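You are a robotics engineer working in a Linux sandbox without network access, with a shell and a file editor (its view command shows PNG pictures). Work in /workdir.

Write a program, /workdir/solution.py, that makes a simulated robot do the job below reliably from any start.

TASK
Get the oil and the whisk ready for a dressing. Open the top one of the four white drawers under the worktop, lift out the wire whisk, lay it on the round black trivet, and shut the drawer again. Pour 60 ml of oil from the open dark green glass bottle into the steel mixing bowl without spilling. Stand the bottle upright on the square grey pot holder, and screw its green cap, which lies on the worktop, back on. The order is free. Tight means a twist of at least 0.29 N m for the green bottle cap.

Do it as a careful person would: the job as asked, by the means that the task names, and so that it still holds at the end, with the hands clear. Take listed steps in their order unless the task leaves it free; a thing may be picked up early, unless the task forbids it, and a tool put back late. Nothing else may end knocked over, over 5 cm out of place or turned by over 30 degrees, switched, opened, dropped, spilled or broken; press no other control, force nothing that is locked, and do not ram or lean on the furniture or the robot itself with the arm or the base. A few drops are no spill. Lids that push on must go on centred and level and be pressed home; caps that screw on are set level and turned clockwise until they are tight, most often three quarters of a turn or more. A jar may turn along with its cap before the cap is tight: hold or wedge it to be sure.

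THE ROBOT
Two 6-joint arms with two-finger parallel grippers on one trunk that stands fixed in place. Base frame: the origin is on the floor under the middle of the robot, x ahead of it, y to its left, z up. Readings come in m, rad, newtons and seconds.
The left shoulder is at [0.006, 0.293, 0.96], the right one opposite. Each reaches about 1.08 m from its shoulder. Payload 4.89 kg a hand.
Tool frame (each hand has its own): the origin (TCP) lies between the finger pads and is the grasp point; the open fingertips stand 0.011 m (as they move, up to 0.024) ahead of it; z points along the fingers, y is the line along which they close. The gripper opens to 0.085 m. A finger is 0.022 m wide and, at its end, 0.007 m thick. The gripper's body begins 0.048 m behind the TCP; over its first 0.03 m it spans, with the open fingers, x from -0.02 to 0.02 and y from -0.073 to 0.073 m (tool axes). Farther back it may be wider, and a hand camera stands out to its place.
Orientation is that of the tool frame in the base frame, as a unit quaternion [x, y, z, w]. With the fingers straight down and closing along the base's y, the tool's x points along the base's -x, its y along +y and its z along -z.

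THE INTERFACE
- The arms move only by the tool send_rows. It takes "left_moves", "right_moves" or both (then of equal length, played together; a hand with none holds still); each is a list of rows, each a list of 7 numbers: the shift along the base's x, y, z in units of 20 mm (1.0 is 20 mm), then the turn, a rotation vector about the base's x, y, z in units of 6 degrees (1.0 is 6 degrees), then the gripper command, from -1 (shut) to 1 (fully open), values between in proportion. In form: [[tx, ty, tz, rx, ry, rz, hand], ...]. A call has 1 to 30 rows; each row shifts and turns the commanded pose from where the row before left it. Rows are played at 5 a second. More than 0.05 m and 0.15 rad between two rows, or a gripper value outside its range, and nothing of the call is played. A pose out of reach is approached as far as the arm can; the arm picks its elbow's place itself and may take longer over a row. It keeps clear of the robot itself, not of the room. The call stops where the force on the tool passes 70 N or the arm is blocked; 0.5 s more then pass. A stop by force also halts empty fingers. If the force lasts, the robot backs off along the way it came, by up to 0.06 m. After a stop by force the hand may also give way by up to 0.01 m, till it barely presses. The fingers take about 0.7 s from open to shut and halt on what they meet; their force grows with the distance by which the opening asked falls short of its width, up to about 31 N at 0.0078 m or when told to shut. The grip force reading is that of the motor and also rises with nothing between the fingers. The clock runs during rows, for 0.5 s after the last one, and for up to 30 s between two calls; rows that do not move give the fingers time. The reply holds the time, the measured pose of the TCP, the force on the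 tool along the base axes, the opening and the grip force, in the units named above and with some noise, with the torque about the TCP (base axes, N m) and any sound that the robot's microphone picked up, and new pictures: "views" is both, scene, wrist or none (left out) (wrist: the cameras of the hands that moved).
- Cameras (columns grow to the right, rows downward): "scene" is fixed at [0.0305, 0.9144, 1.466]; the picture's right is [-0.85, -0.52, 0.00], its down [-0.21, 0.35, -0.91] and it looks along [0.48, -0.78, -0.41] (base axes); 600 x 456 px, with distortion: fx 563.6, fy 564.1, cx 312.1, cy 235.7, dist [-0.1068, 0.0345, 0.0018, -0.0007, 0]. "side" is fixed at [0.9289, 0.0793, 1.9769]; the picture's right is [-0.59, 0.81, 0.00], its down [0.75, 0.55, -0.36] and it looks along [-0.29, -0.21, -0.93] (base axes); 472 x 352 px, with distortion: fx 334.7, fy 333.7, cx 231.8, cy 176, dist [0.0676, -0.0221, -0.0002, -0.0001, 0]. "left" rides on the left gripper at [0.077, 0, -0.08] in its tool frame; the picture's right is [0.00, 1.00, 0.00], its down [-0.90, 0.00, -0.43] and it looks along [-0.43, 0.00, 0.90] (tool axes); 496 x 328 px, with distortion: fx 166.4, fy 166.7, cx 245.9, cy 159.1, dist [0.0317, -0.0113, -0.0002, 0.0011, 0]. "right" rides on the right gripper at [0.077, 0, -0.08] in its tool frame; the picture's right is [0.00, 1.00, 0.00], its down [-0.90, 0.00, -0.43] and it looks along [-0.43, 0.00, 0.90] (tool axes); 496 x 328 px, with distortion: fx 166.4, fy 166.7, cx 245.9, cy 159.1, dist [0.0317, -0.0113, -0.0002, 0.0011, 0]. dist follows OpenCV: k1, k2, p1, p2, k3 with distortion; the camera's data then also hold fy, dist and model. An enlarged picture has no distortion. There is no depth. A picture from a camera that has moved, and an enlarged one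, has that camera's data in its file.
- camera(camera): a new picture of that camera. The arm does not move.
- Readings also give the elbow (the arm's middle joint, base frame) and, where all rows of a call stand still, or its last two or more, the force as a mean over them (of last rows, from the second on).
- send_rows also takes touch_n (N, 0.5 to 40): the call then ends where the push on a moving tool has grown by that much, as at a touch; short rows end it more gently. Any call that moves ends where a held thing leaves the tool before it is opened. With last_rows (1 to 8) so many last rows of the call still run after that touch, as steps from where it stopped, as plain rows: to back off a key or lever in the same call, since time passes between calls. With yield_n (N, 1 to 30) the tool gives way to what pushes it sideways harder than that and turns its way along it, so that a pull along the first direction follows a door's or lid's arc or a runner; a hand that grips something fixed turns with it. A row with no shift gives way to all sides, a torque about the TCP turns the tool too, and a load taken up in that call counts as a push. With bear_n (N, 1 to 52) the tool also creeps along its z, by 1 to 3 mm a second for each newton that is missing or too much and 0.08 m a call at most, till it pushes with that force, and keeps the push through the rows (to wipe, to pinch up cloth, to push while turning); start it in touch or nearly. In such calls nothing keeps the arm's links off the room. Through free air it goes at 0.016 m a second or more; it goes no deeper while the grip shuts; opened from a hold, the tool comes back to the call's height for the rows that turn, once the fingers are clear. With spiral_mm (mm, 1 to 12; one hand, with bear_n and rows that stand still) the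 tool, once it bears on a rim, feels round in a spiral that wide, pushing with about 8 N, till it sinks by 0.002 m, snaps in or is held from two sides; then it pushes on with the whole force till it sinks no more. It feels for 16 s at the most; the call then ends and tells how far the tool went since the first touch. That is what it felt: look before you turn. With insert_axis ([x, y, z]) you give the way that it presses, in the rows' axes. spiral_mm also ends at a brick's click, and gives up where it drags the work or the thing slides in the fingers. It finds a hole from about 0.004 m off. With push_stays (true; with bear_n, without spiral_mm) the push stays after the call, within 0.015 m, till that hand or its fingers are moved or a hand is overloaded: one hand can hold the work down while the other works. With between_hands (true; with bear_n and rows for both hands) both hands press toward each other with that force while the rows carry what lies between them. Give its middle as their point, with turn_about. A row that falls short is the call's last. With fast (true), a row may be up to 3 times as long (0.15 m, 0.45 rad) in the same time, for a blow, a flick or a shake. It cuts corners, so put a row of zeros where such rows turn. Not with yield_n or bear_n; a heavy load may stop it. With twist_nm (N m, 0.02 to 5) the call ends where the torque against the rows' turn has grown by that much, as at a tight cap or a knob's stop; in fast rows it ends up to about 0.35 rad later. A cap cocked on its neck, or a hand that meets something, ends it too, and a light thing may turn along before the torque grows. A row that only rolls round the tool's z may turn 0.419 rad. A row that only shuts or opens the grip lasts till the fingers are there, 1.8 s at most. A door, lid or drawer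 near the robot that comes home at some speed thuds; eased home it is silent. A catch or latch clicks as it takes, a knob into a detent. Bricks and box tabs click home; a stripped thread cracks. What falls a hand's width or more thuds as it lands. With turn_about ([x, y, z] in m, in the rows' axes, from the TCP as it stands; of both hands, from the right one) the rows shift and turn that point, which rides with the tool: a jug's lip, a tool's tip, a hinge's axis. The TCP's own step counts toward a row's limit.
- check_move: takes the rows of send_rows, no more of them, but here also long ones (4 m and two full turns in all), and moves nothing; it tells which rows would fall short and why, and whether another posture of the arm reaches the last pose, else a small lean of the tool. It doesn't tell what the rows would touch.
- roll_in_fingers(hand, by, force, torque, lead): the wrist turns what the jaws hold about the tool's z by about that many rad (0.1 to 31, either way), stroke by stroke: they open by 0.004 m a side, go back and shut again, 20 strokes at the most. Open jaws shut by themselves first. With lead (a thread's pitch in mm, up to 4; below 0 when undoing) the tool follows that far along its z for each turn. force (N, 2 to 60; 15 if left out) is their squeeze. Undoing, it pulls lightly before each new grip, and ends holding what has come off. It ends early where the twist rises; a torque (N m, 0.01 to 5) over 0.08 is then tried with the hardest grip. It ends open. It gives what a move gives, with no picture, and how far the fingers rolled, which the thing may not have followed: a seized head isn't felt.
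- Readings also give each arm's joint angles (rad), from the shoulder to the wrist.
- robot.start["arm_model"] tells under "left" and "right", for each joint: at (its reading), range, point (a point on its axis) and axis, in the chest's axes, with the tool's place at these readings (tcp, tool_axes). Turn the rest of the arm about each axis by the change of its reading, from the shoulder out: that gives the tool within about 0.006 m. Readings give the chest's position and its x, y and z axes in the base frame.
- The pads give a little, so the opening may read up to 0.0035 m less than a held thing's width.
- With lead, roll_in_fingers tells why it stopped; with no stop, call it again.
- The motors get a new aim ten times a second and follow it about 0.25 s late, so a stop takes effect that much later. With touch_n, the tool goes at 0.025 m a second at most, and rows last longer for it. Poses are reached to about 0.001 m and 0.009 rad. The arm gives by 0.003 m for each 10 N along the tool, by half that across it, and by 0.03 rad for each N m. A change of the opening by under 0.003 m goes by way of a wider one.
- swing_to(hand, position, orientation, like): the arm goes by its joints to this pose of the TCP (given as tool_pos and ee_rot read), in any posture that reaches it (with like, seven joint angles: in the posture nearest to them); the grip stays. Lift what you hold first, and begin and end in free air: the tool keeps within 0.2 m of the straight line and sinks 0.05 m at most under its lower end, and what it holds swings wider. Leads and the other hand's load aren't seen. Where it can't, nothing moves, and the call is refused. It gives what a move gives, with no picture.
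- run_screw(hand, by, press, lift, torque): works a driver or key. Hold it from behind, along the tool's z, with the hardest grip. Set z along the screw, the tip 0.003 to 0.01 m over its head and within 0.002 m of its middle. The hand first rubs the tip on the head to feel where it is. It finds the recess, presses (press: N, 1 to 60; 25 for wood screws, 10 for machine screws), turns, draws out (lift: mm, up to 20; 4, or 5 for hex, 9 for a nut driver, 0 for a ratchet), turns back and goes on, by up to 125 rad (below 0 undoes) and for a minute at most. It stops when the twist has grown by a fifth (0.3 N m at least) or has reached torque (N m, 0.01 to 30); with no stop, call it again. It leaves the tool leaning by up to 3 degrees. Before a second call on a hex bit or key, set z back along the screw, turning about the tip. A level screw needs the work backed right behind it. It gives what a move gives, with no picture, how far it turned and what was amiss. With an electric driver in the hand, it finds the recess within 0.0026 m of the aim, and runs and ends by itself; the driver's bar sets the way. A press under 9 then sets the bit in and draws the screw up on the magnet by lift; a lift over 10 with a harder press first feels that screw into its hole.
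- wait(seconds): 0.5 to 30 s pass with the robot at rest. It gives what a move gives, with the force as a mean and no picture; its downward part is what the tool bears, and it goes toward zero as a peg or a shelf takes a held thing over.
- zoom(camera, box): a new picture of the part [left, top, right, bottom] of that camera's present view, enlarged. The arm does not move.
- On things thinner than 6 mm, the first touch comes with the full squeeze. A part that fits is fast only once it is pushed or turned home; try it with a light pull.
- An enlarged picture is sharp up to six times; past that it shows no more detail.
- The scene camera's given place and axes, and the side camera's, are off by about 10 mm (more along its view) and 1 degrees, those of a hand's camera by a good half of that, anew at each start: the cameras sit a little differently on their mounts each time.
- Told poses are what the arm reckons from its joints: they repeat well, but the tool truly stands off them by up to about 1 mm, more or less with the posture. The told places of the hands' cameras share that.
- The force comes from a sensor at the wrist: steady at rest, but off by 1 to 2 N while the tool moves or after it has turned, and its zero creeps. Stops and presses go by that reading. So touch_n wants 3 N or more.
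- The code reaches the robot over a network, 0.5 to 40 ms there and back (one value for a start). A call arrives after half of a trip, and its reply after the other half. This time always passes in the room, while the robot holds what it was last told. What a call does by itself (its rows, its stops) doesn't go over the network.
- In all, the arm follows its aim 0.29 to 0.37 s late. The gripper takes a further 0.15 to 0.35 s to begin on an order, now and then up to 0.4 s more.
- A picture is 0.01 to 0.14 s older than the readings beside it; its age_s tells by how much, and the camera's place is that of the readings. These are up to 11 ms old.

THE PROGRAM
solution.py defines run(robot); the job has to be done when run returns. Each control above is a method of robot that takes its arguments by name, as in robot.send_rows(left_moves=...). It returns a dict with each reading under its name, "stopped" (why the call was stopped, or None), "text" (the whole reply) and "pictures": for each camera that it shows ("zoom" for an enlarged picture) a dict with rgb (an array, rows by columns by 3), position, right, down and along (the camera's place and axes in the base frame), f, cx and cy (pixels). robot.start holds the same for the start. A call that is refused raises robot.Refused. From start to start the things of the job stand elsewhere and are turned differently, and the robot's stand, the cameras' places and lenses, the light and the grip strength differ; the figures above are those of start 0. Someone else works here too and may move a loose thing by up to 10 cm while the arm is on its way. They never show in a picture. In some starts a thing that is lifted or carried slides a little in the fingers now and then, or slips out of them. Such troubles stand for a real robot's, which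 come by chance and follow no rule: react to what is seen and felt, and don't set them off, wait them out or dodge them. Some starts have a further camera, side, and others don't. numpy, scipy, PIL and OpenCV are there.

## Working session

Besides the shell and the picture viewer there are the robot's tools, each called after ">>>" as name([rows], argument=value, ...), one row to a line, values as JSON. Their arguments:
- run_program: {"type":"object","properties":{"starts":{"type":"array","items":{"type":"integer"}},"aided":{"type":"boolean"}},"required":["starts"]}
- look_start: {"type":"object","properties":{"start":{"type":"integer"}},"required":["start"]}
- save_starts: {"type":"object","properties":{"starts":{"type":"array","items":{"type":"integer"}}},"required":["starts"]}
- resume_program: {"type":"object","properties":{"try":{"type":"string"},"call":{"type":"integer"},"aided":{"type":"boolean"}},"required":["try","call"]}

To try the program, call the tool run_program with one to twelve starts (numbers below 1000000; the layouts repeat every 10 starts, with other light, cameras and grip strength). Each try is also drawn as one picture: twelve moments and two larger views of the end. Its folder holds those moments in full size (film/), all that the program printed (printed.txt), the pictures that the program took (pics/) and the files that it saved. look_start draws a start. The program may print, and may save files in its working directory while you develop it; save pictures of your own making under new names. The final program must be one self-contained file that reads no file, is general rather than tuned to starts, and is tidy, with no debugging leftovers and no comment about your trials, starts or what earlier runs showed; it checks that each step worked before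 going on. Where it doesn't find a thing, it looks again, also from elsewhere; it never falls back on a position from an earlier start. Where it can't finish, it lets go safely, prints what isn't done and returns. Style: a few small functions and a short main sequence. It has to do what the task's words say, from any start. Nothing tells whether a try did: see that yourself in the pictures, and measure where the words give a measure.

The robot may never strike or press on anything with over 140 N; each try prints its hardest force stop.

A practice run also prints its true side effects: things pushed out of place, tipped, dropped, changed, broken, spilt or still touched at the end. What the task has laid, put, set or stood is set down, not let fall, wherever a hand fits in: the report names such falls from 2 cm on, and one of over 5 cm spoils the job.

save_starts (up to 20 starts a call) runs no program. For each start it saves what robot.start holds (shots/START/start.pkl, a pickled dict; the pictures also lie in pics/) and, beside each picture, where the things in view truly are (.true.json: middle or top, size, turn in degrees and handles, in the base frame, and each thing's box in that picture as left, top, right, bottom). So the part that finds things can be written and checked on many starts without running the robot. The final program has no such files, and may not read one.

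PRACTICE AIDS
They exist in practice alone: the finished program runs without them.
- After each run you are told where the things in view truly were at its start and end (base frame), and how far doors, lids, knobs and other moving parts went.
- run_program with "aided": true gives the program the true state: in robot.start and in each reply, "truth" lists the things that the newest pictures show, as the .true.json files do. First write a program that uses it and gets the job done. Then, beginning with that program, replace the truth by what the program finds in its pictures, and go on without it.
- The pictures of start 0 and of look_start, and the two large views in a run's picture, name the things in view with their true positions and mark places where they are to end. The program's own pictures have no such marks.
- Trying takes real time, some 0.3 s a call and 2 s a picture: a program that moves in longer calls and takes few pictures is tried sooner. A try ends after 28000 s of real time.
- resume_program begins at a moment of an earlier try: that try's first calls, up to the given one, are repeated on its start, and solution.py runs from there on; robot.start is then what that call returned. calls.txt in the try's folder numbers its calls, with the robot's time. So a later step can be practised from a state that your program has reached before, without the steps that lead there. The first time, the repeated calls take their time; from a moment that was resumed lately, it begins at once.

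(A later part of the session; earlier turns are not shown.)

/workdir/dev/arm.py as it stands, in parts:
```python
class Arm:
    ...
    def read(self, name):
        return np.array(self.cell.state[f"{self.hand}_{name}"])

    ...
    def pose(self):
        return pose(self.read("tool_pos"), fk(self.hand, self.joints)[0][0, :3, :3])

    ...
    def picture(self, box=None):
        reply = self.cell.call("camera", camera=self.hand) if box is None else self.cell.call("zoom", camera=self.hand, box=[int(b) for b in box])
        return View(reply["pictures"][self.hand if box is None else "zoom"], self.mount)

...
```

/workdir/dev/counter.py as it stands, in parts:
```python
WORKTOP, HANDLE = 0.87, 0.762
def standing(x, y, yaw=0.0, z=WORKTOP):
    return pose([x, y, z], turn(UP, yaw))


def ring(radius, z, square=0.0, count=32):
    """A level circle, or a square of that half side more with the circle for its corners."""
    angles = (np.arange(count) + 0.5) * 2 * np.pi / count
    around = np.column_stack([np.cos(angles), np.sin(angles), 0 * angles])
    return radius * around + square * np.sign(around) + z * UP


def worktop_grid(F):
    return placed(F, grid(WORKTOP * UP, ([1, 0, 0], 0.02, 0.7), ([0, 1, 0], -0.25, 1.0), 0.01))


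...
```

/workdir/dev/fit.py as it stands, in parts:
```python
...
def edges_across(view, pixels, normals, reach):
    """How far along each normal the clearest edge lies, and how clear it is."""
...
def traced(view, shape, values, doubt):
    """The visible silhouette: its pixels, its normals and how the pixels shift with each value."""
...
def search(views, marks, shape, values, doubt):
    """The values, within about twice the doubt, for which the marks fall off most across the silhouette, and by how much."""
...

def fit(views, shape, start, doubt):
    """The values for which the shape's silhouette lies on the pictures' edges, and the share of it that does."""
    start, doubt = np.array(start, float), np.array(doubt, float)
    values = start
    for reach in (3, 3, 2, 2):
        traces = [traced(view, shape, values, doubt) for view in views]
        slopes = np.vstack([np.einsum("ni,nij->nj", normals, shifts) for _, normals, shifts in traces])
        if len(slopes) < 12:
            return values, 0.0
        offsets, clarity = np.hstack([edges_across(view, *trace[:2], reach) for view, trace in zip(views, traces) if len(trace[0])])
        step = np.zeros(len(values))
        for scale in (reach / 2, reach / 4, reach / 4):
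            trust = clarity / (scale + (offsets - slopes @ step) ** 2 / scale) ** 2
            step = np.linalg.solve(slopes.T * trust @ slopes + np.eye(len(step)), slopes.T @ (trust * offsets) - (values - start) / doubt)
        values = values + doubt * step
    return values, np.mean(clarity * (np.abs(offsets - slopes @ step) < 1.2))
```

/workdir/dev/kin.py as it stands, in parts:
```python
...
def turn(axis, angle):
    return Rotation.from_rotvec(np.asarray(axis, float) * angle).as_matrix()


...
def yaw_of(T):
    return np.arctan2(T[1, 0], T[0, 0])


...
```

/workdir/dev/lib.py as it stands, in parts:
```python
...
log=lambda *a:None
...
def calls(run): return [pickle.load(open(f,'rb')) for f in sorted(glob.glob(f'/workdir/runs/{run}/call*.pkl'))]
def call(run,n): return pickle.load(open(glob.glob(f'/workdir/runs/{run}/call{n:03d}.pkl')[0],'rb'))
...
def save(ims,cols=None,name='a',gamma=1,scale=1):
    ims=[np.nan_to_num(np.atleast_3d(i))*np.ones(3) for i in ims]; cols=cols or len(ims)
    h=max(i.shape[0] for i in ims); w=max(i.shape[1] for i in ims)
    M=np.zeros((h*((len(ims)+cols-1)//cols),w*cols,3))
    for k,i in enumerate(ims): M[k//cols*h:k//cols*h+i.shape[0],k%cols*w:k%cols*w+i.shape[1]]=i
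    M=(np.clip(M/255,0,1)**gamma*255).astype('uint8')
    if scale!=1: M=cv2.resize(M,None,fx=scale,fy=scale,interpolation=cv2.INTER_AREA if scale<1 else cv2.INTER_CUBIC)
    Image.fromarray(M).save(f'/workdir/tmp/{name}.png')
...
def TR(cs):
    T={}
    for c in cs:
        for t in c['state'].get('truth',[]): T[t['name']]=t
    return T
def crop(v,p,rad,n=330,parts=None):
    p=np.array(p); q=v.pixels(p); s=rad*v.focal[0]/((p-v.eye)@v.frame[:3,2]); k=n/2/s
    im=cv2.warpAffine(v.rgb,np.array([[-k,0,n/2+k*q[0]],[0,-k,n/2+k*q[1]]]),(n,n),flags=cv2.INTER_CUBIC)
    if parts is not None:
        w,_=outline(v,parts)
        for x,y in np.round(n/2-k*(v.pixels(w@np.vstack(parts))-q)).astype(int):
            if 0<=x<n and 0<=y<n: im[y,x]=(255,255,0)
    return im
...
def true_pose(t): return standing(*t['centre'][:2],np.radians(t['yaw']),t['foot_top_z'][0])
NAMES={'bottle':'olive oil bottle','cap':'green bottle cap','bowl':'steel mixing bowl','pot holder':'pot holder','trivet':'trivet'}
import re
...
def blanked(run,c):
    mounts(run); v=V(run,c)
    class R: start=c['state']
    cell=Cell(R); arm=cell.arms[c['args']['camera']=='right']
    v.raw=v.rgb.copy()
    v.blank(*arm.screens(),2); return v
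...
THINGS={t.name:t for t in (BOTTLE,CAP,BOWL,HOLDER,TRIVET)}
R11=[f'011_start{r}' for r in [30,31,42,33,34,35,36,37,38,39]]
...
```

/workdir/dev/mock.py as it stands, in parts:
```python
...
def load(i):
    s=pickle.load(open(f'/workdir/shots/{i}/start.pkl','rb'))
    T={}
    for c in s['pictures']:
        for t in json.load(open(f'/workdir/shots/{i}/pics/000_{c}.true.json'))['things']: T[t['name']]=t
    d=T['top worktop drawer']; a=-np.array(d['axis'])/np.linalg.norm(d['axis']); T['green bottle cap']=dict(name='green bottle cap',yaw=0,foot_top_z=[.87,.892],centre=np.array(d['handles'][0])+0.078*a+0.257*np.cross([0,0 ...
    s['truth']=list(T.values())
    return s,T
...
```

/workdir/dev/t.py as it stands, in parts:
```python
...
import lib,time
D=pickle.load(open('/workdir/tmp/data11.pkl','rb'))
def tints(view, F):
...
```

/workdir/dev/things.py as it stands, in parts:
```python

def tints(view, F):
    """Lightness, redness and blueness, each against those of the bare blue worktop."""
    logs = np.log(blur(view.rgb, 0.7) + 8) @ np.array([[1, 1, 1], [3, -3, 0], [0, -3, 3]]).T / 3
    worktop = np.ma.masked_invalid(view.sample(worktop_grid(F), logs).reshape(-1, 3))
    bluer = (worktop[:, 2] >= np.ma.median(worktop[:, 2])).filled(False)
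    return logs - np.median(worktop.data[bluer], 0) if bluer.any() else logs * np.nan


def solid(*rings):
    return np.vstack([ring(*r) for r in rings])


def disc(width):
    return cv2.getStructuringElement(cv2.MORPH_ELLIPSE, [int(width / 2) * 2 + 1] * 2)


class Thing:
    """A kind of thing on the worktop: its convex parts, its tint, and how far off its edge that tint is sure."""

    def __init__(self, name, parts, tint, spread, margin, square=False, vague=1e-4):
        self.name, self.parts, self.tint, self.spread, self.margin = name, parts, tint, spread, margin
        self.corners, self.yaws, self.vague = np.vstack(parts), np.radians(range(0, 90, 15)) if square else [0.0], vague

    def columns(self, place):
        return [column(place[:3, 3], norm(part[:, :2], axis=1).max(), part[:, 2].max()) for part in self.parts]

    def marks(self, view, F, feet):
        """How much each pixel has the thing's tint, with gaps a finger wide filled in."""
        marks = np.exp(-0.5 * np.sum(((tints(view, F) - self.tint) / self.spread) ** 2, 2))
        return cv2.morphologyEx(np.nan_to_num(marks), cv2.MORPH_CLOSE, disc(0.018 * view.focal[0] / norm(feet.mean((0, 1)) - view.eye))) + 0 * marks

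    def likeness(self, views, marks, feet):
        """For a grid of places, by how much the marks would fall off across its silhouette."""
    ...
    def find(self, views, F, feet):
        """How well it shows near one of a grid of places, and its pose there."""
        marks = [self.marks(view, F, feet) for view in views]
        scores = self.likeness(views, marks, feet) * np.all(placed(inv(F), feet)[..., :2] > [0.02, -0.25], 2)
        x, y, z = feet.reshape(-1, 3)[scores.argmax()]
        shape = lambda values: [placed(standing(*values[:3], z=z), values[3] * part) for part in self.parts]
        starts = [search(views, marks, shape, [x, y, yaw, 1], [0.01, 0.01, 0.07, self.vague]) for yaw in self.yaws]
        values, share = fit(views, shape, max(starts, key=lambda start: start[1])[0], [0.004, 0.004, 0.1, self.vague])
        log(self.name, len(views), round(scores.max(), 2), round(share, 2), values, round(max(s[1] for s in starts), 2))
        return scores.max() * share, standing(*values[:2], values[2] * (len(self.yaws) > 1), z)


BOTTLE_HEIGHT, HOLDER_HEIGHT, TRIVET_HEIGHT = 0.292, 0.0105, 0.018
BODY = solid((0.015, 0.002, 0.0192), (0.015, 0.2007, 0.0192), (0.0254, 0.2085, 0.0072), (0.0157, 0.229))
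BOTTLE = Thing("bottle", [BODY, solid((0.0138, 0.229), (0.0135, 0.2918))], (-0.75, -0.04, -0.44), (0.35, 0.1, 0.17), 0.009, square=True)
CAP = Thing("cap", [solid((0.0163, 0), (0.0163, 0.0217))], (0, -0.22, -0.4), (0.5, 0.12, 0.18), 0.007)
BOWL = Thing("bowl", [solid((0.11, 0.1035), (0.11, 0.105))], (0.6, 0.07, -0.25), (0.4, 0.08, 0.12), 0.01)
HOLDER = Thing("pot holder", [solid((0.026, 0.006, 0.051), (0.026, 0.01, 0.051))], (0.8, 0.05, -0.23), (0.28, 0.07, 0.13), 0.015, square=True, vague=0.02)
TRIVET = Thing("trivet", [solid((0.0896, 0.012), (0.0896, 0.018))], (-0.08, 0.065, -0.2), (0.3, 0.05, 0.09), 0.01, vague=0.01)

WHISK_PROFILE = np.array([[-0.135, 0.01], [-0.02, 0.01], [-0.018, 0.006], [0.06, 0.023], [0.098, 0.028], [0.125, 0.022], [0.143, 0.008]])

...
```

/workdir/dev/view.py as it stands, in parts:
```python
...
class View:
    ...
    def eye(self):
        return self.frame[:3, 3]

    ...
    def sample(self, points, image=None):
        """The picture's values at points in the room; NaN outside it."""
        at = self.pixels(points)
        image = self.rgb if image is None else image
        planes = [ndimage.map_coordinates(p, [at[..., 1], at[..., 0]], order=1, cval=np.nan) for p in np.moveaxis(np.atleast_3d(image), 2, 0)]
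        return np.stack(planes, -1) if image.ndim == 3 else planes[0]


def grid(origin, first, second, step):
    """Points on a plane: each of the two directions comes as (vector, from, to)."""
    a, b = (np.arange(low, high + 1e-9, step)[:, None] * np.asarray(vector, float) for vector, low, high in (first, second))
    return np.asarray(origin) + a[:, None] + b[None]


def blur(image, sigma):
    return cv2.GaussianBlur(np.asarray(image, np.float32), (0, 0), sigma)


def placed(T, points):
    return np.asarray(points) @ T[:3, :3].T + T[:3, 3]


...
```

View /workdir/tmp/a.png

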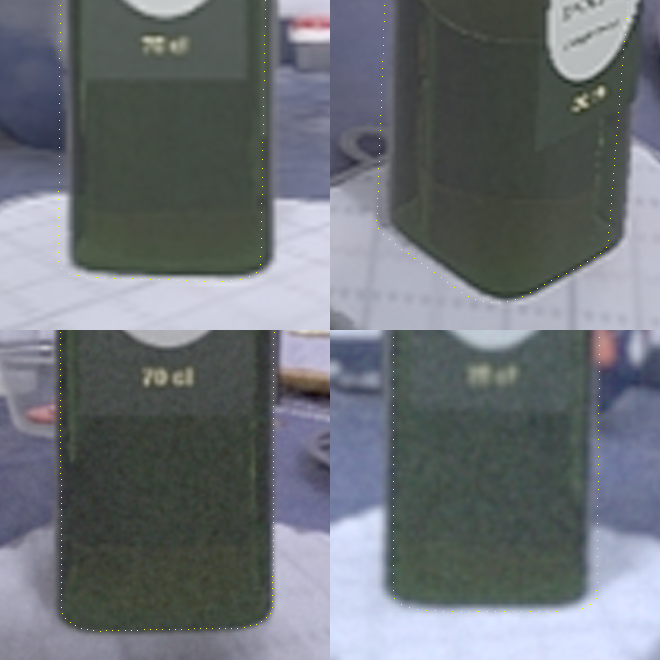

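```bash
cd /workdir/dev && cp fit.py old/fit_a.py && cp things.py old/things_a.py && python3 - <<'E'
s=open('fit.py').read()
a=s.index('def fit(')
s=s[:a]+'''def fit(views, shape, start, doubt, slack=0.0):
    """The values for which the shape's silhouette lies on the pictures' edges, and the share of it that does.

    Each camera may be aimed amiss by about the slack, in radians.
    """
    start, doubt, n = np.array(start, float), np.array(doubt, float), len(start)
    x = np.zeros(n + 2 * len(views))
    for reach in (4, 3, 2, 2):
        found = [np.zeros((0, len(x) + 2))]
        for k, view in enumerate(views):
            pixels, normals, shifts = traced(view, shape, start + doubt * x[:n], doubt)
            aim = slack * view.focal[0] * np.eye(2, len(x), n + 2 * k)
            if len(pixels):
                slopes = np.einsum("ni,nij->nj", normals, shifts @ np.eye(n, len(x)) + aim)
                found.append(np.column_stack([*edges_across(view, pixels + aim @ x, normals, reach), slopes]))
        (offsets, clarity), slopes, step = np.vstack(found).T[:2], np.vstack(found)[:, 2:], 0 * x
        if len(slopes) < 12:
            return start, 0.0
        for scale in (reach / 2, reach / 4, reach / 4):
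            trust = clarity / (scale + (offsets - slopes @ step) ** 2 / scale) ** 2
            step = np.linalg.solve(slopes.T * trust @ slopes + np.eye(len(x)), slopes.T @ (trust * offsets) - x)
        x = x + step
    return start + doubt * x[:n], np.mean(clarity * (np.abs(offsets - slopes @ step) < 1.2))
'''
open('fit.py','w').write(s)
s=open('things.py').read()
a=s.index('def tints'); b=s.index('def solid')
s=s[:a]+'''def tints(view, F):
    """Lightness, redness and blueness, each against those of the bare blue worktop, whose sheen changes smoothly across the picture."""
    logs = np.log(blur(view.rgb, 0.7) + 8) @ np.array([[1, 1, 1], [3, -3, 0], [0, -3, 3]]).T / 3
    y, x = np.indices(logs.shape[:2]) / len(logs) - 0.6
    terms = np.dstack([x ** 0, x, y, x * x, x * y, y * y])
    samples = view.sample(worktop_grid(F)[:40], np.dstack([logs, terms]))
    values, A = np.hsplit(samples[np.isfinite(samples[..., 0])], [3])
    if len(values) < 50:
        return logs * np.nan
    bare = np.median(values[values[:, 2] >= np.median(values[:, 2])], 0)
    for _ in range(4):
        trust = np.exp(-0.5 * np.sum(((values - bare) / [0.25, 0.06, 0.1]) ** 2, 1)) + 1e-9
        sheen = np.linalg.solve(A.T * trust @ A + 3e-4 * trust.sum() * np.diag([0, 1, 1, 1, 1, 1]), A.T * trust @ values)
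        bare = A @ sheen
    return logs - np.clip(terms @ sheen, *np.percentile(bare[trust >= trust.max() / 2], [3, 97], axis=0))


'''+s[b:]
a=s.index('class Thing'); b=s.index('WHISK_PROFILE =')
t=s[a:b]
t=t.replace('''margin, square=False, vague=1e-4):''','''margin, symmetry=1):''').replace('''        self.corners, self.yaws, self.vague = np.vstack(parts), np.radians(range(0, 90, 15)) if square else [0.0], vague
''','''        self.corners, self.symmetry = np.vstack(parts), np.radians(symmetry)
''').replace("and how far off its edge that tint is sure.","how far off its edge that tint is sure, and the turn that leaves it the same.")
a2=t.index('        shape = lambda values'); b2=t.index('BOTTLE_HEIGHT, HOLDER')
t=t[:a2]+'''        shape = lambda values: [placed(standing(*values[:3], z=z), part @ turn([*values[3:], 0], 1)) for part in self.parts]
        starts = [search(views, marks, shape, [x, y, yaw, 0, 0], [0.01, 0.01, 0.07, 1e-4, 1e-4]) for yaw in np.arange(0, self.symmetry, 0.27)]
        fits = [fit(views, shape, start, [0.004, 0.004, 0.1, LEAN, LEAN], SLACK) for start, _ in sorted(starts, key=lambda start: -start[1])[:3]]
        values, share = max(fits, key=lambda f: f[1])
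        log(self.name, len(views), round(scores.max(), 2), round(share, 2), values, round(max(s[1] for s in starts), 2))
        return scores.max() * share, standing(*values[:3], z)


LEAN, SLACK = 0.003, 0.002
'''+t[b2:]
t=t.replace('0.009, square=True)','0.009, 90)')
t=t.replace('''Thing("pot holder", [solid((0.026, 0.006, 0.051), (0.026, 0.01, 0.051))], (0.8, 0.05, -0.23), (0.28, 0.07, 0.13), 0.015, square=True, vague=0.02)''','''Thing("pot holder", [solid(*[(0.034, z, (0.05, 0.042, 0)) for z in (0.003, 0.008)])], (0.8, 0.05, -0.23), (0.25, 0.06, 0.11), 0.018, 180)''')
t=t.replace("(-0.08, 0.065, -0.2), (0.3, 0.05, 0.09), 0.01, vague=0.01)","(-0.3, 0.05, -0.13), (0.22, 0.04, 0.09), 0.012)")
t=t.replace("(-0.75, -0.04, -0.44)","(-0.72, -0.04, -0.4)").replace("(0.6, 0.07, -0.25)","(0.6, 0.07, -0.28)")
s=s[:a]+t+s[b:]
open('things.py','w').write(s)
E
cat > t2.py <<'E'
from lib import *
import lib,time,sys
from multiprocessing import Pool
D=pickle.load(open('/workdir/tmp/data11.pkl','rb'))
for a in sys.argv[2:]: exec(a,lib.__dict__)
names=[n for n in NAMES if n[:3] in sys.argv[1]]
def one(run):
    d=D[run]; F=d['F']; R=[];G=[]
    vs=[blanked(run,call(run,n)) for n in d['over']]
    for name in names:
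        if NAMES[name] not in d['T']: continue
        th=THINGS[name]; feet=worktop_grid(F); sc=th.likeness(vs,[th.marks(v,F,feet) for v in vs],feet); near=norm(feet[...,:2]-d['T'][NAMES[name]]['centre'][:2],axis=2)
        G.append((name,run,sc[near<.04].max(),sc[near>.12].max()))
    cnt={}
    for name,ns,t in d['close']:
        cnt[name]=cnt.get(name,0)+1
        if name not in names or run<'011' and cnt[name]%3!=1: continue
        vs=[blanked(run,call(run,n)) for n in ns]; P=true_pose(t)
        if name=='pot holder': P=P@pose([0,-.0155,0])
        P[2,3]=WORKTOP+(HOLDER_HEIGHT if P[2,3]>.875 else 0)
        out=[]; lib.log=lambda *a:out.append(a)
        t0=time.process_time(); q,Q=THINGS[name].find(vs,F,grid(P[:3,3],(F[:3,0],-.11,.11),(F[:3,1],-.11,.11),.005)); sy=THINGS[name].symmetry
        R.append((name,run,ns,out[0][2],out[0][3],1000*norm((Q-P)[:2,3]),abs(np.degrees((yaw_of(Q)-yaw_of(P)+sy/2)%sy-sy/2)),time.process_time()-t0))
    return R,G
cv2.setNumThreads(1)
with Pool(2) as p: res=p.map(one,list(D))
R=sum([r for r,g in res],[]); G=sum([g for r,g in res],[])
for name in names:
    g=np.array([x[2:] for x in G if x[0]==name]); r=[x for x in R if x[0]==name]; a=np.array([x[3:] for x in r])
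    print(name,'global true min/med',g[:,0].min().round(2),np.median(g[:,0]).round(2),'false max',g[:,1].max().round(2),'ratio min',(g[:,0]/g[:,1]).min().round(2))
    print('  n',len(a),'like',np.percentile(a[:,0],[0,10,50]).round(2),'share',np.percentile(a[:,1],[0,10,50]).round(2),'err',np.percentile(a[:,2],[50,90,100]).round(1),'yaw',np.percentile(a[:,3],[50,90,100]).round(1),'cpu',a[:,4].mean().round(2))
    print('  ',[f"{x[1][1:3]}_{x[1][9:]}{x[2]} {x[3]:.2f} {x[4]:.2f} e{x[5]:.0f} y{x[6]:.0f}" for x in r if x[5]>7 or x[6]>6 or x[3]*x[4]<.3])
E
export OMP_NUM_THREADS=1; time python3 t2.py bot,pot,tri,bow,cap
```

```text
bottle global true min/med 0.44 0.55 false max 0.3 ratio min 2.13
  n 128 like [0.2  0.35 0.62] share [0.67 0.79 0.88] err [2.1 3.2 6.1] yaw [ 1.2  7.6 35.5] cpu 0.46
   ['10_32[186, 187] 0.36 0.77 e6 y1', '10_24[16, 17] 0.45 0.77 e6 y9', '10_24[128, 129] 0.31 0.85 e2 y9', '10_24[144, 145] 0.31 0.86 e2 y11', '10_24[161, 162] 0.31 0.81 e2 y13', '10_24[178, 179] 0.31 0.89 e2 y9', '10_24[193, 194] 0.31 0.87 e2 y8', '10_24[204, 205] 0.30 0.94 e3 y3', '10_27[137, 138] 0.35 0.73 e2 y5', '10_27[152, 153] 0.35 0.67 e3 y35', '10_27[168, 169] 0.35 0.68 e2 y35', '10_27[188, 189] 0.35 0.69 e2 y34', '10_27[202, 203] 0.35 0.70 e3 y36', '10_27[217, 218] 0.35 0.74 e4 y2', '10_29[99, 100] 0.34 1.00 e1 y13', '10_29[103, 104] 0.34 0.98 e2 y16', '10_29[167, 168] 0.20 0.85 e4 y13', '11_30[92, 93] 0.59 0.80 e3 y8']
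cap global true min/med 0.55 0.62 false max 0.12 ratio min 5.71
  n 26 like [0.4  0.54 0.72] share [0.84 0.9  0.96] err [1.3 4.4 5.4] yaw [0.3 0.4 0.5] cpu 0.13
   []
bowl global true min/med 0.55 0.67 false max 0.24 ratio min 2.6
  n 62 like [0.2  0.5  0.64] share [0.68 0.77 0.98] err [2.6 4.6 7.6] yaw [0.2 0.4 0.5] cpu 0.14
   ['10_24[20, 21] 0.76 1.00 e8 y0', '11_31[103] 0.41 0.68 e1 y0', '11_35[101] 0.42 0.71 e1 y0', '11_38[126] 0.35 0.81 e5 y0', '11_38[139] 0.20 0.97 e3 y0']
pot holder global true min/med 0.52 0.73 false max 0.34 ratio min 1.61
  n 68 like [0.3  0.64 0.76] share [0.49 0.55 0.7 ] err [ 7.  13.7 18.3] yaw [0.2 0.5 6.4] cpu 0.61
   ['10_20[24, 25] 0.76 0.90 e8 y0', '10_32[24, 25] 0.97 0.66 e5 y6', '10_32[158, 159] 0.56 0.49 e6 y0', '10_24[24, 25] 0.72 0.58 e8 y0', '10_24[168, 169] 0.30 0.71 e9 y0', '10_26[128, 129] 0.67 0.83 e10 y0', '10_27[24, 25] 0.86 0.69 e10 y1', '10_27[31, 32] 0.79 0.82 e11 y1', '10_27[180, 181] 0.38 0.52 e5 y4', '10_29[24, 25] 0.76 0.77 e11 y0', '10_29[134, 135] 0.47 0.64 e14 y0', '11_30[106] 0.87 0.57 e16 y0', '11_30[109] 0.86 0.54 e14 y0', '11_30[111] 0.69 0.57 e16 y0', '11_31[18, 19] 0.66 0.70 e9 y0', '11_31[52, 53] 0.67 0.71 e10 y0', '11_31[167] 0.90 0.80 e8 y0', '11_31[169] 0.70 0.60 e18 y0', '11_42[18, 19] 0.91 0.66 e13 y0', '11_42[56, 57] 0.91 0.60 e12 y0', '11_42[183] 0.75 0.62 e11 y0', '11_42[186] 0.75 0.63 e11 y0', '11_42[188] 0.78 0.62 e11 y0', '11_33[168] 0.61 0.56 e11 y0', '11_34[53, 54] 0.76 0.73 e8 y0', '11_34[186] 0.84 0.56 e10 y0', '11_34[189] 0.83 0.55 e10 y0', '11_34[191] 0.77 0.54 e10 y0', '11_35[165] 0.97 0.99 e11 y0', '11_35[167] 0.81 0.55 e9 y0', '11_36[143] 0.93 0.97 e10 y0', '11_38[107] 0.78 0.62 e13 y0', '11_38[109] 0.52 0.60 e13 y0', '11_38[221] 0.69 0.55 e16 y0', '11_38[223] 0.68 0.56 e17 y0', '11_39[18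, 19] 0.78 0.68 e13 y0']
trivet global true min/med 0.47 0.58 false max 0.31 ratio min 1.77
  n 84 like [0.18 0.42 0.59] share [0.41 0.58 0.73] err [ 3.1  5.9 17.1] yaw [0.3 0.4 0.5] cpu 0.17
   ['10_20[50, 51] 0.41 0.67 e4 y0', '10_21[100, 101] 0.67 0.57 e8 y0', '10_21[119, 120] 0.48 0.59 e2 y0', '10_32[71, 72] 0.61 0.49 e14 y0', '10_32[78, 79] 0.61 0.48 e5 y0', '10_23[76, 77] 0.53 0.93 e17 y0', '10_23[84, 85] 0.18 0.60 e6 y0', '10_26[84, 85] 0.55 0.66 e8 y0', '10_27[43, 44] 0.33 0.62 e3 y0', '10_27[51, 52] 0.29 0.73 e5 y0', '10_27[87, 88] 0.19 0.52 e5 y0', '10_27[103, 104] 0.29 0.76 e2 y0', '10_28[92, 93] 0.39 0.75 e0 y0', '10_29[75, 76] 0.28 0.57 e8 y0', '11_30[67] 0.53 0.73 e11 y0', '11_42[71] 0.72 0.44 e13 y0', '11_37[34, 35] 0.46 0.63 e4 y0', '11_37[53, 54] 0.45 0.62 e4 y0', '11_37[65] 0.31 0.41 e5 y0', '11_38[36, 37] 0.50 0.52 e6 y0']
real	1m26.125s
user	2m30.784s
sys	0m7.724s
```

```bash
cd /workdir/dev && cat >> lib.py <<'E'
def refind(items,cols=3,n=320,rad=.13,gamma=.7):
    D=pickle.load(open('/workdir/tmp/data11.pkl','rb')); ims=[]
    for it in items.split():
        r,s,k=it.split('_'); run=f'0{r}_start{s}'; F=D[run]['F']
        name,ns,t=[c for c in D[run]['close'] if c[1][0]==int(k)][0]; th=THINGS[name]
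        vs=[blanked(run,call(run,k)) for k in ns]; P=true_pose(t); P[2,3]=WORKTOP+(HOLDER_HEIGHT if P[2,3]>.875 else 0)
        q,Q=th.find(vs,F,grid(P[:3,3],(F[:3,0],-.11,.11),(F[:3,1],-.11,.11),.005)); print(it,round(q,2),(inv(P)@Q)[:2,3])
        for v in vs:
            v.rgb=np.where(np.isnan(v.rgb),v.raw*[1,.6,.6]+[30,0,0],v.rgb).astype('float32')
            ims.append(crop(v,t['centre'],rad,n,[placed(Q,p) for p in th.parts]))
    save(ims,cols,gamma=gamma)
E
python3 -c "
from lib import *
refind('11_30_106 11_35_165 11_36_143 11_34_189 11_42_18 11_42_71 10_23_76')"
```

```text
11_30_106 0.5 [-0.0014  0.0007]
11_35_165 0.95 [ 0.0007 -0.0048]
11_36_143 0.91 [-0.0011 -0.0058]
11_34_189 0.46 [ 0.0033 -0.0064]
11_42_18 0.54 [ 0.0037 -0.0034]
11_42_71 0.32 [-0.0076  0.0103]
10_23_76 0.49 [ 0.0054 -0.0162]
```

View /workdir/tmp/a.png

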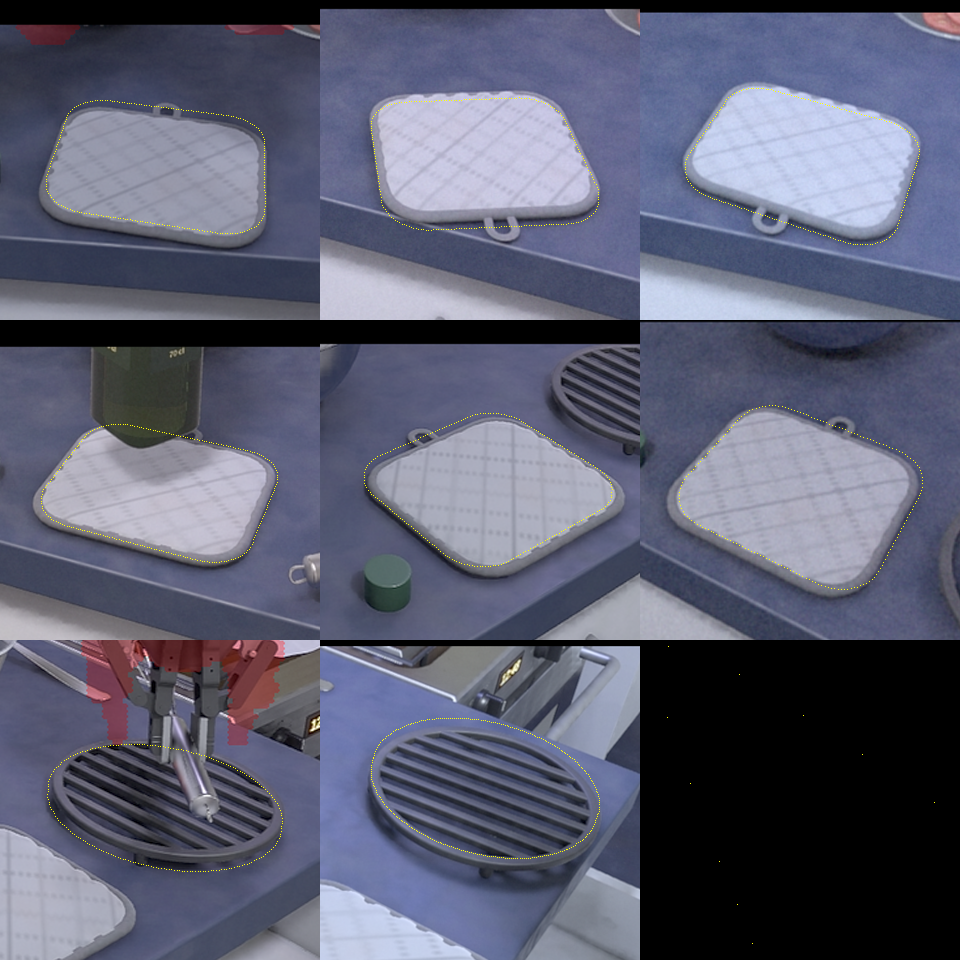

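```bash
cd /workdir/dev && export OMP_NUM_THREADS=1; python3 - <<'E'
from lib import *
D=pickle.load(open('/workdir/tmp/data11.pkl','rb'))
for run,d in list(D.items())[10:]:
    h=[]
    for name,ns,t in d['close']:
        if name=='pot holder' and len(ns)==2:
            vs=[blanked(run,call(run,n)) for n in ns]; P=true_pose(t)
            def shape(x): return [placed(P,ring(x[4],x[5],(x[2]-x[4],x[3]-x[4],0)))+P[:3,:2]@x[:2]]
            x=[0,-.0155,.079,.072,.03,.012]
            for k in range(2): x,s=fit(vs,shape,x,[.003,.003,.002,.002,.004,.0002],.001)
            h.append([*x*1000,s])
    print(run,np.median(h,0).round(1))
E
```

```text
011_start30 [  0.6 -15.4  78.8  71.8  30.6  11.6   0.9]
011_start31 [ -1.9 -13.   79.   72.5  32.3  11.8   0.9]
011_start42 [  0.4 -14.8  79.1  71.7  30.9  11.8   0.9]
011_start33 [ -0.7 -15.2  80.3  74.8  33.7  11.7   0.8]
011_start34 [  1.  -15.1  78.8  72.3  31.9  11.9   0.9]
011_start35 [  0.8 -11.5  78.8  71.8  30.   11.9   0.8]
011_start36 [  0.4 -12.6  78.8  74.   28.7  11.8   0.9]
011_start37 [ -2.2 -17.4  78.9  71.9  32.4  12.1   0.8]
011_start38 [  1.3 -15.1  79.9  72.3  33.7  11.8   0.9]
011_start39 [  0.6 -14.9  78.7  72.2  31.5  11.6   0.9]
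```

```bash
cd /workdir/dev && export OMP_NUM_THREADS=1; python3 - <<'E'
s=open('things.py').read()
s=s.replace("[solid(*[(0.034, z, (0.05, 0.042, 0)) for z in (0.003, 0.008)])]","[ring(0.031, 0.012, (0.048, 0.041, 0))]")
open('things.py','w').write(s)
s=open('t2.py').read()
s=s.replace("-.0155","-.0148").replace("x[3]*x[4]<.3])","x[3]*x[4]<.22][:9])")
open('t2.py','w').write(s)
E
for o in "LEAN,SLACK=1e-4,0" "LEAN,SLACK=1e-4,.0003" ; do echo $o; python3 t2.py bot,pot,tri "$o" | grep -v global; done
```

```text
LEAN,SLACK=1e-4,0
  n 128 like [0.2  0.35 0.62] share [0.6  0.71 0.82] err [1.9 3.2 6.1] yaw [ 1.8  7.3 35.3] cpu 0.44
   ['10_24[16, 17] 0.45 0.76 e4 y19', '10_24[178, 179] 0.31 0.82 e2 y9', '10_24[193, 194] 0.31 0.85 e2 y8', '10_27[152, 153] 0.35 0.71 e3 y35', '10_27[168, 169] 0.35 0.69 e2 y35', '10_27[188, 189] 0.35 0.68 e2 y33', '10_27[202, 203] 0.35 0.70 e3 y35', '10_28[16, 17] 0.59 0.96 e2 y7', '10_29[99, 100] 0.34 1.00 e1 y14']
  n 68 like [0.32 0.69 0.8 ] share [0.47 0.62 0.77] err [3.9 6.3 8.6] yaw [0.3 1.2 2.2] cpu 0.54
   ['10_25[126, 127] 0.82 0.50 e7 y1', '10_26[128, 129] 0.74 0.47 e9 y0']
  n 84 like [0.18 0.42 0.59] share [0.37 0.48 0.65] err [ 2.7  8.3 16.9] yaw [0.3 0.5 0.5] cpu 0.16
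   ['10_21[58, 59] 0.63 0.63 e8 y0', '10_21[100, 101] 0.67 0.49 e9 y0', '10_32[71, 72] 0.61 0.47 e17 y0', '10_23[28, 29] 0.70 0.65 e10 y0', '10_23[76, 77] 0.53 0.50 e9 y0', '10_23[84, 85] 0.18 0.62 e7 y0', '10_26[84, 85] 0.55 0.67 e10 y0', '10_27[36, 37] 0.58 0.65 e8 y0', '10_27[43, 44] 0.33 0.40 e2 y0']
LEAN,SLACK=1e-4,.0003
  n 128 like [0.2  0.35 0.62] share [0.61 0.72 0.82] err [1.8 3.3 5.9] yaw [ 1.7  8.4 35.3] cpu 0.46
   ['10_24[16, 17] 0.45 0.75 e4 y19', '10_24[178, 179] 0.31 0.82 e2 y9', '10_24[193, 194] 0.31 0.85 e2 y8', '10_27[152, 153] 0.35 0.71 e3 y35', '10_27[168, 169] 0.35 0.70 e2 y35', '10_27[188, 189] 0.35 0.68 e2 y33', '10_27[202, 203] 0.35 0.69 e3 y35', '10_28[16, 17] 0.59 0.96 e2 y7', '10_29[99, 100] 0.34 1.00 e1 y14']
  n 68 like [0.32 0.69 0.8 ] share [0.53 0.67 0.8 ] err [3.5 5.9 8. ] yaw [0.2 0.6 1.6] cpu 0.58
   ['10_25[126, 127] 0.82 0.54 e8 y1', '10_26[128, 129] 0.74 0.54 e8 y0']
  n 84 like [0.18 0.42 0.59] share [0.39 0.5  0.66] err [ 2.8  8.3 16.6] yaw [0.3 0.5 0.5] cpu 0.17
   ['10_21[58, 59] 0.63 0.64 e7 y0', '10_21[100, 101] 0.67 0.49 e9 y0', '10_32[71, 72] 0.61 0.46 e17 y0', '10_23[28, 29] 0.70 0.63 e10 y0', '10_23[76, 77] 0.53 0.51 e9 y0', '10_23[84, 85] 0.18 0.60 e7 y0', '10_26[84, 85] 0.55 0.62 e11 y0', '10_27[36, 37] 0.58 0.67 e7 y0', '10_27[43, 44] 0.33 0.40 e2 y0']
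```

```bash
cd /workdir/dev && cp old/fit_a.py fit.py && python3 - <<'E'
s=open('things.py').read()
s=s.replace("placed(standing(*values[:3], z=z), part @ turn([*values[3:], 0], 1))","placed(standing(*values, z), part)").replace("[x, y, yaw, 0, 0], [0.01, 0.01, 0.07, 1e-4, 1e-4]","[x, y, yaw], [0.01, 0.01, 0.07]").replace("[0.004, 0.004, 0.1, LEAN, LEAN], SLACK)","[0.004, 0.004, 0.1])").replace("standing(*values[:3], z)","standing(*values, z)").replace("LEAN, SLACK = 0.003, 0.002\n","")
open('things.py','w').write(s)
E
for s in 35 38 36 30 31 42 33 34 37; do echo $s; grep "^whisk\|^handle\|^plan take the wh" ../runs/011_start$s/log.txt | cut -c1-110 | sed 's/\(\.[0-9][0-9][0-9][0-9]\)[0-9]*/\1/g' | tr '\n' '|'; echo; done; ./lg 011_start36 52 66 170
```

```text
35
whisk 0.6263 0.4836 [0.5505 0.0151 0.729 ] 70.0|plan take the whisk 0.0155 ['right', np.float64(0.044)]|whisk 0.5581 0.4760 [0.549  0.0109 0.729 ] -116.0000|whisk 0.6188 0.4793 [0.5505 0.0151 0.729 ] 70.0|plan take the whisk 0.0155 ['right', np.float64(0.044)]|whisk 0.5363 0.4466 [0.5462 0.0024 0.729 ] -116.0000|
38
whisk 0.4823 0.3857 [0.468  0.1285 0.729 ] -144.0|plan take the whisk 0.0074 ['left', np.float64(0.044)]|whisk 0.4835 0.4177 [0.4963 0.1426 0.729 ] -144.0|whisk 0.4985 0.4070 [0.468  0.1285 0.729 ] -144.0|plan take the whisk 0.0074 ['left', np.float64(0.044)]|whisk 0.4971 0.4088 [0.4977 0.144  0.729 ] -142.0000|
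36
whisk 0.6693 0.4377 [ 0.549  -0.1622  0.729 ] -122.0000|plan take the whisk 0.0155 ['right', np.float64(0.044)]|whisk 0.4672 0.4628 [ 0.5519 -0.1565  0.729 ] -122.0000|whisk 0.6528 0.4415 [ 0.5561 -0.1551  0.729 ] -122.0000|plan take the whisk 0.0155 ['right', np.float64(0.044)]|whisk 0.4548 0.4426 [ 0.5589 -0.1495  0.729 ] -122.0000|
30
whisk 0.7330 0.4619 [0.6067 0.0298 0.729 ] -176.0000|plan take the whisk 0.0164 ['right', np.float64(0.044)]|whisk 0.6599 0.3927 [0.6194 0.0285 0.729 ] -176.0000|handle area 0.0024|handle area 0.0013|
31
whisk 0.7890 0.5024 [ 0.6565 -0.1532  0.729 ] -5.9999|plan take the whisk 0.0155 ['left', np.float64(0.044)]|whisk 0.8004 0.4699 [ 0.6735 -0.1561  0.729 ] -8.0000|handle area 0.0010|handle area 0.0012|
42
whisk 0.7424 0.4522 [ 0.5959 -0.2703  0.729 ] 180.0|plan take the whisk 0.0155 ['right', np.float64(0.044)]|whisk 0.5874 0.3311 [ 0.6019 -0.2683  0.729 ] -178.0000|handle area 0.0017|handle area 0.0018|
33
whisk 0.7195 0.5115 [ 0.6291 -0.0896  0.729 ] 156.0|plan take the whisk 0.0155 ['right', np.float64(0.044)]|whisk 0.6994 0.4759 [ 0.6376 -0.0896  0.729 ] 158.0|handle area 0.0027|handle area 0.0018|
34
whisk 0.6873 0.4794 [0.585  0.0798 0.729 ] 59.9999|plan take the whisk 0.0164 ['left', np.float64(0.044)]|whisk 0.6848 0.4664 [0.5836 0.0784 0.729 ] 58.0000|handle area 0.0014|handle area 0.0012|
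37
whisk 0.7064 0.4969 [0.589  0.0317 0.729 ] -112.0000|plan take the whisk 0.0106 ['left', np.float64(0.044)]|whisk 0.6688 0.4427 [0.5904 0.0359 0.729 ] -109.9999|handle area 0.0010|handle area 0.0007|
#53 45.4 send r 10 [0.5829 -0.2594 1.1219] [-0.6 1.4 -0.1] [-0.18 0.1 0.13] 0.0851 
whisk 0.669371 0.43771487 [ 0.549  -0.1622  0.729 ] -122.00000000000001
#55 49.0 send r 10 [0.4209 -0.3002 1.3597] [-0.2 0.3 -1.0] [0.13 0.04 0.09] 0.0851 
plan take the whisk 0.0155 [right np.float64(0.044)]
#56 56.9 send r 27 [0.5931 -0.0904 0.892] [-5.4 -1.0 -0.8] [0.12 -0.69 0.26] 0.0851 
whisk 0.46729696 0.46281597 [ 0.5519 -0.1565  0.729 ] -122.00000000000001
#58 59.5 send r 6 [0.5843 -0.105 0.8049] [-5.5 -1.3 -0.5] [0.17 -0.7 0.25] 0.0445 
#59 62.6 send r 12 [0.5771 -0.1156 0.7565] [-0.1 -0.1 -0.3] [0.01 -0.01 0.0] 0.0445 
#60 64.7 send r 1 [0.5771 -0.1156 0.7566] [0.2 0.1 -0.2] [-0.02 0.0 0.01] 0.02 
#61 67.1 send r 15 [0.5809 -0.1128 0.8554] [0.8 0.0 -0.7] [-0.02 0.09 -0.02] 0.0 stopped in row 10 (right hand): the held thing left the tool; the commanded pose is now t
TROUBLE the whisk slipped out of the right hand
#62 68.2 send l 2 [0.4193 0.3001 1.3602] [1.2 -0.5 0.9] [0.09 0.22 0.0] 0.0851 
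#63 69.7 send r 1 [0.5806 -0.1129 0.8546] [0.5 0.2 -0.4] [-0.03 0.07 -0.02] 0.0436 
#64 71.2 send r 4 [0.587 -0.1015 0.9032] [0.1 0.2 -1.1] [-0.06 0.02 -0.01] 0.0436 
#65 77.2 send r 27 [0.4203 -0.2996 1.359] [5.8 1.7 -0.1] [-0.09 0.62 0.47] 0.0436 
#66 79.4 send r 1 [0.4202 -0.2996 1.359] [4.9 1.9 0.3] [-0.13 0.56 0.38] 0.0851 
pot holder 2 0.68 0.5 [0.8049 0.097  0.6122 0.9553] 0.49
trivet 2 0.75 0.63 [ 0.976  -0.0678  0.0217  0.9683] 0.52
```

```bash
cd /workdir/dev && grep -n -B1 "^whisk" ../runs/011_start3[568]/log.txt | grep "#" | cut -c1-90; python3 - <<'E'
from lib import *
ims=[]
for run,ns in [('011_start35',(56,59)),('011_start38',(58,61)),('011_start36',(54,57))]:
    for n in ns:
        c=call(run,n); v=blanked(run,c); t=TR([c]).get('whisk'); print(t and (t['centre'],t['yaw']))
        ims.append(np.where(np.isnan(v.rgb),v.raw*[1,.6,.6]+[30,0,0],v.rgb))
save(ims,2)
E
```

```text
../runs/011_start35/log.txt-73-#56 zoom right [122   0 366 160]
../runs/011_start35/log.txt-78-#59 camera right []
../runs/011_start35/log.txt-90-#67 zoom right [124   0 365 159]
../runs/011_start35/log.txt-95-#70 camera right []
../runs/011_start36/log.txt-70-#54 zoom right [125   0 369 161]
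../runs/011_start36/log.txt-75-#57 camera right []
../runs/011_start36/log.txt-94-#72 zoom right [124   0 369 161]
../runs/011_start36/log.txt-99-#75 camera right []
../runs/011_start38/log.txt-76-#58 zoom right [117   0 374 170]
../runs/011_start38/log.txt-81-#61 zoom left [  0   0 375 248]
../runs/011_start38/log.txt-93-#69 zoom right [118   0 376 169]
../runs/011_start38/log.txt-98-#72 zoom left [  0   0 377 249]
([0.547, 0.017, 0.756], 68.0)
([0.547, 0.017, 0.756], 68.0)
([0.412, 0.075, 0.756], -140.0)
([0.412, 0.075, 0.756], -140.0)
([0.55, -0.162, 0.756], -122.0)
([0.55, -0.162, 0.756], -122.0)
```

View /workdir/tmp/a.png

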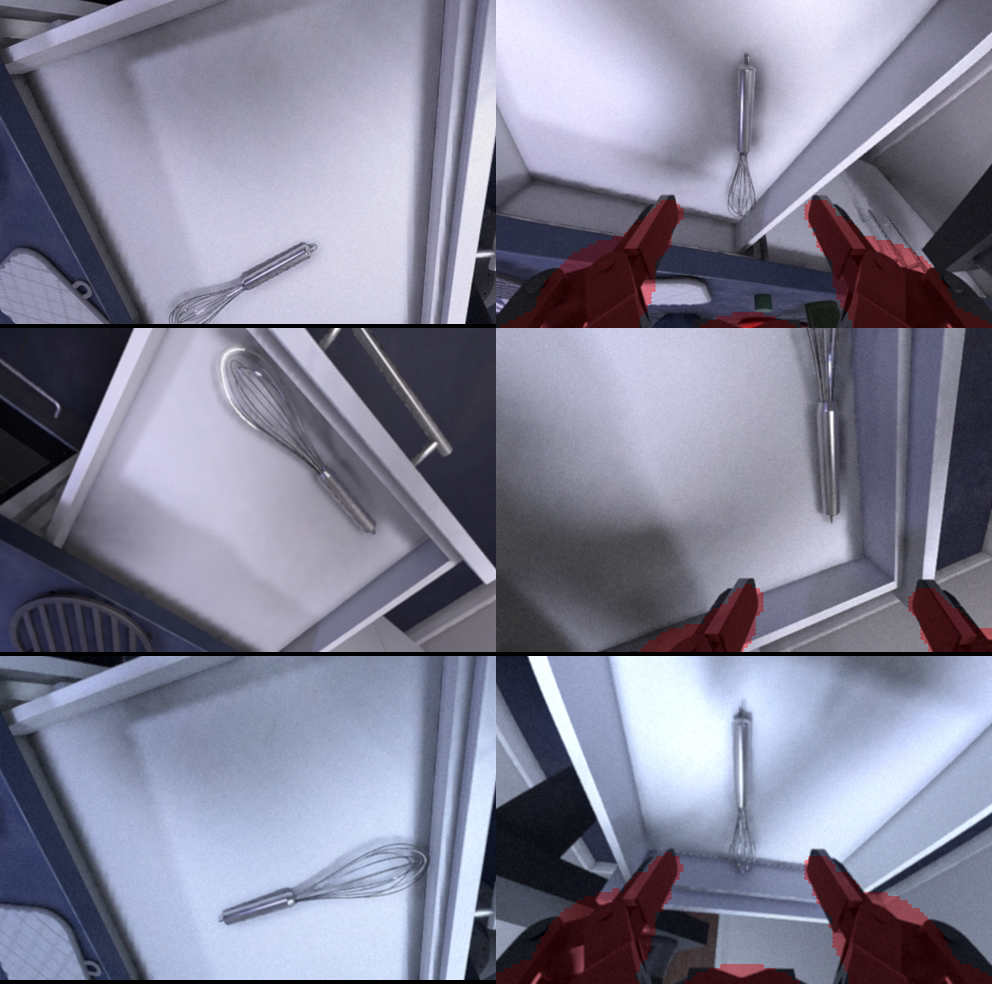

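```bash
cd /workdir/dev && ./lg 011_start36 74 80 260; sed -n 55,64p ../runs/011_start36/calls.txt | cut -c1-300; ls ../runs/011_start36/film; python3 - <<'E'
from lib import *
for r in R11[:-1]:
    cs=calls(r); t=[TR([c]).get('whisk') for c in cs]; t=[x for x in t if x]
    print(r,t[0]['centre'],t[0]['size'],t[0]['foot_top_z'],t[-1]['foot_top_z'])
E
```

```text
#74 94.1 send r 27 [0.6016 -0.0842 0.8921] [0.2 -0.2 -0.1] [0.03 0.03 -0.01] 0.0851 
whisk 0.4548753 0.44269347 [ 0.5589 -0.1495  0.729 ] -122.00000000000001
#76 96.8 send r 6 [0.591 -0.0978 0.8043] [0.7 -0.1 -0.6] [0.01 0.11 -0.02] 0.0445 
#77 99.8 send r 12 [0.5849 -0.1081 0.7563] [-0.2 0.2 0.2] [-0.04 -0.03 0.01] 0.0445 
#78 101.3 send r 1 [0.5849 -0.1081 0.7563] [0.2 0.6 0.0] [-0.1 0.06 0.01] 0.02 
#79 105.0 send r 15 [0.5839 -0.1089 0.9478] [-0.5 0.6 -1.2] [-0.09 -0.06 0.0] 0.02 
plan lay the whisk on the trivet 0.0051 []
#80 109.1 send r 30 [0.7302 -0.075 0.962] [1.1 1.2 0.1] [-0.14 0.18 -0.06] 0.0 stopped in row 18 (right hand): the held thing left the tool; the commanded pose is now the measured one heard: thud stopped in row 18 (right hand): the held thing left the tool; th
TROUBLE the whisk slipped out of the right hand
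55 49.0 s send_rows
56 56.9 s send_rows
57 56.9 s camera
58 59.5 s send_rows
59 62.6 s send_rows
60 64.7 s send_rows
61 67.1 s send_rows
62 68.2 s send_rows
63 69.7 s send_rows
64 71.2 s send_rows
00_0s.png
01_21s.png
02_42s.png
03_63s.png
04_83s.png
05_109s.png
06_126s.png
07_153s.png
08_182s.png
09_223s.png
10_270s.png
11_311s.png
011_start30 [0.605, 0.028, 0.756] [0.289, 0.056, 0.053] [0.729, 0.782] [0.884, 0.941]
011_start31 [0.655, -0.153, 0.756] [0.289, 0.056, 0.053] [0.729, 0.782] [0.884, 0.942]
011_start42 [0.594, -0.269, 0.756] [0.289, 0.056, 0.053] [0.729, 0.782] [0.885, 0.94]
011_start33 [0.629, -0.088, 0.756] [0.289, 0.056, 0.053] [0.729, 0.782] [0.884, 0.941]
011_start34 [0.578, 0.073, 0.756] [0.289, 0.056, 0.053] [0.729, 0.782] [0.885, 0.941]
011_start35 [0.547, 0.017, 0.756] [0.289, 0.056, 0.053] [0.729, 0.782] [0.729, 0.782]
011_start36 [0.55, -0.162, 0.756] [0.289, 0.056, 0.053] [0.729, 0.782] [0.729, 0.782]
011_start37 [0.589, 0.032, 0.756] [0.289, 0.056, 0.053] [0.729, 0.782] [0.886, 0.94]
011_start38 [0.412, 0.075, 0.756] [0.289, 0.056, 0.053] [0.729, 0.782] [0.729, 0.782]
```

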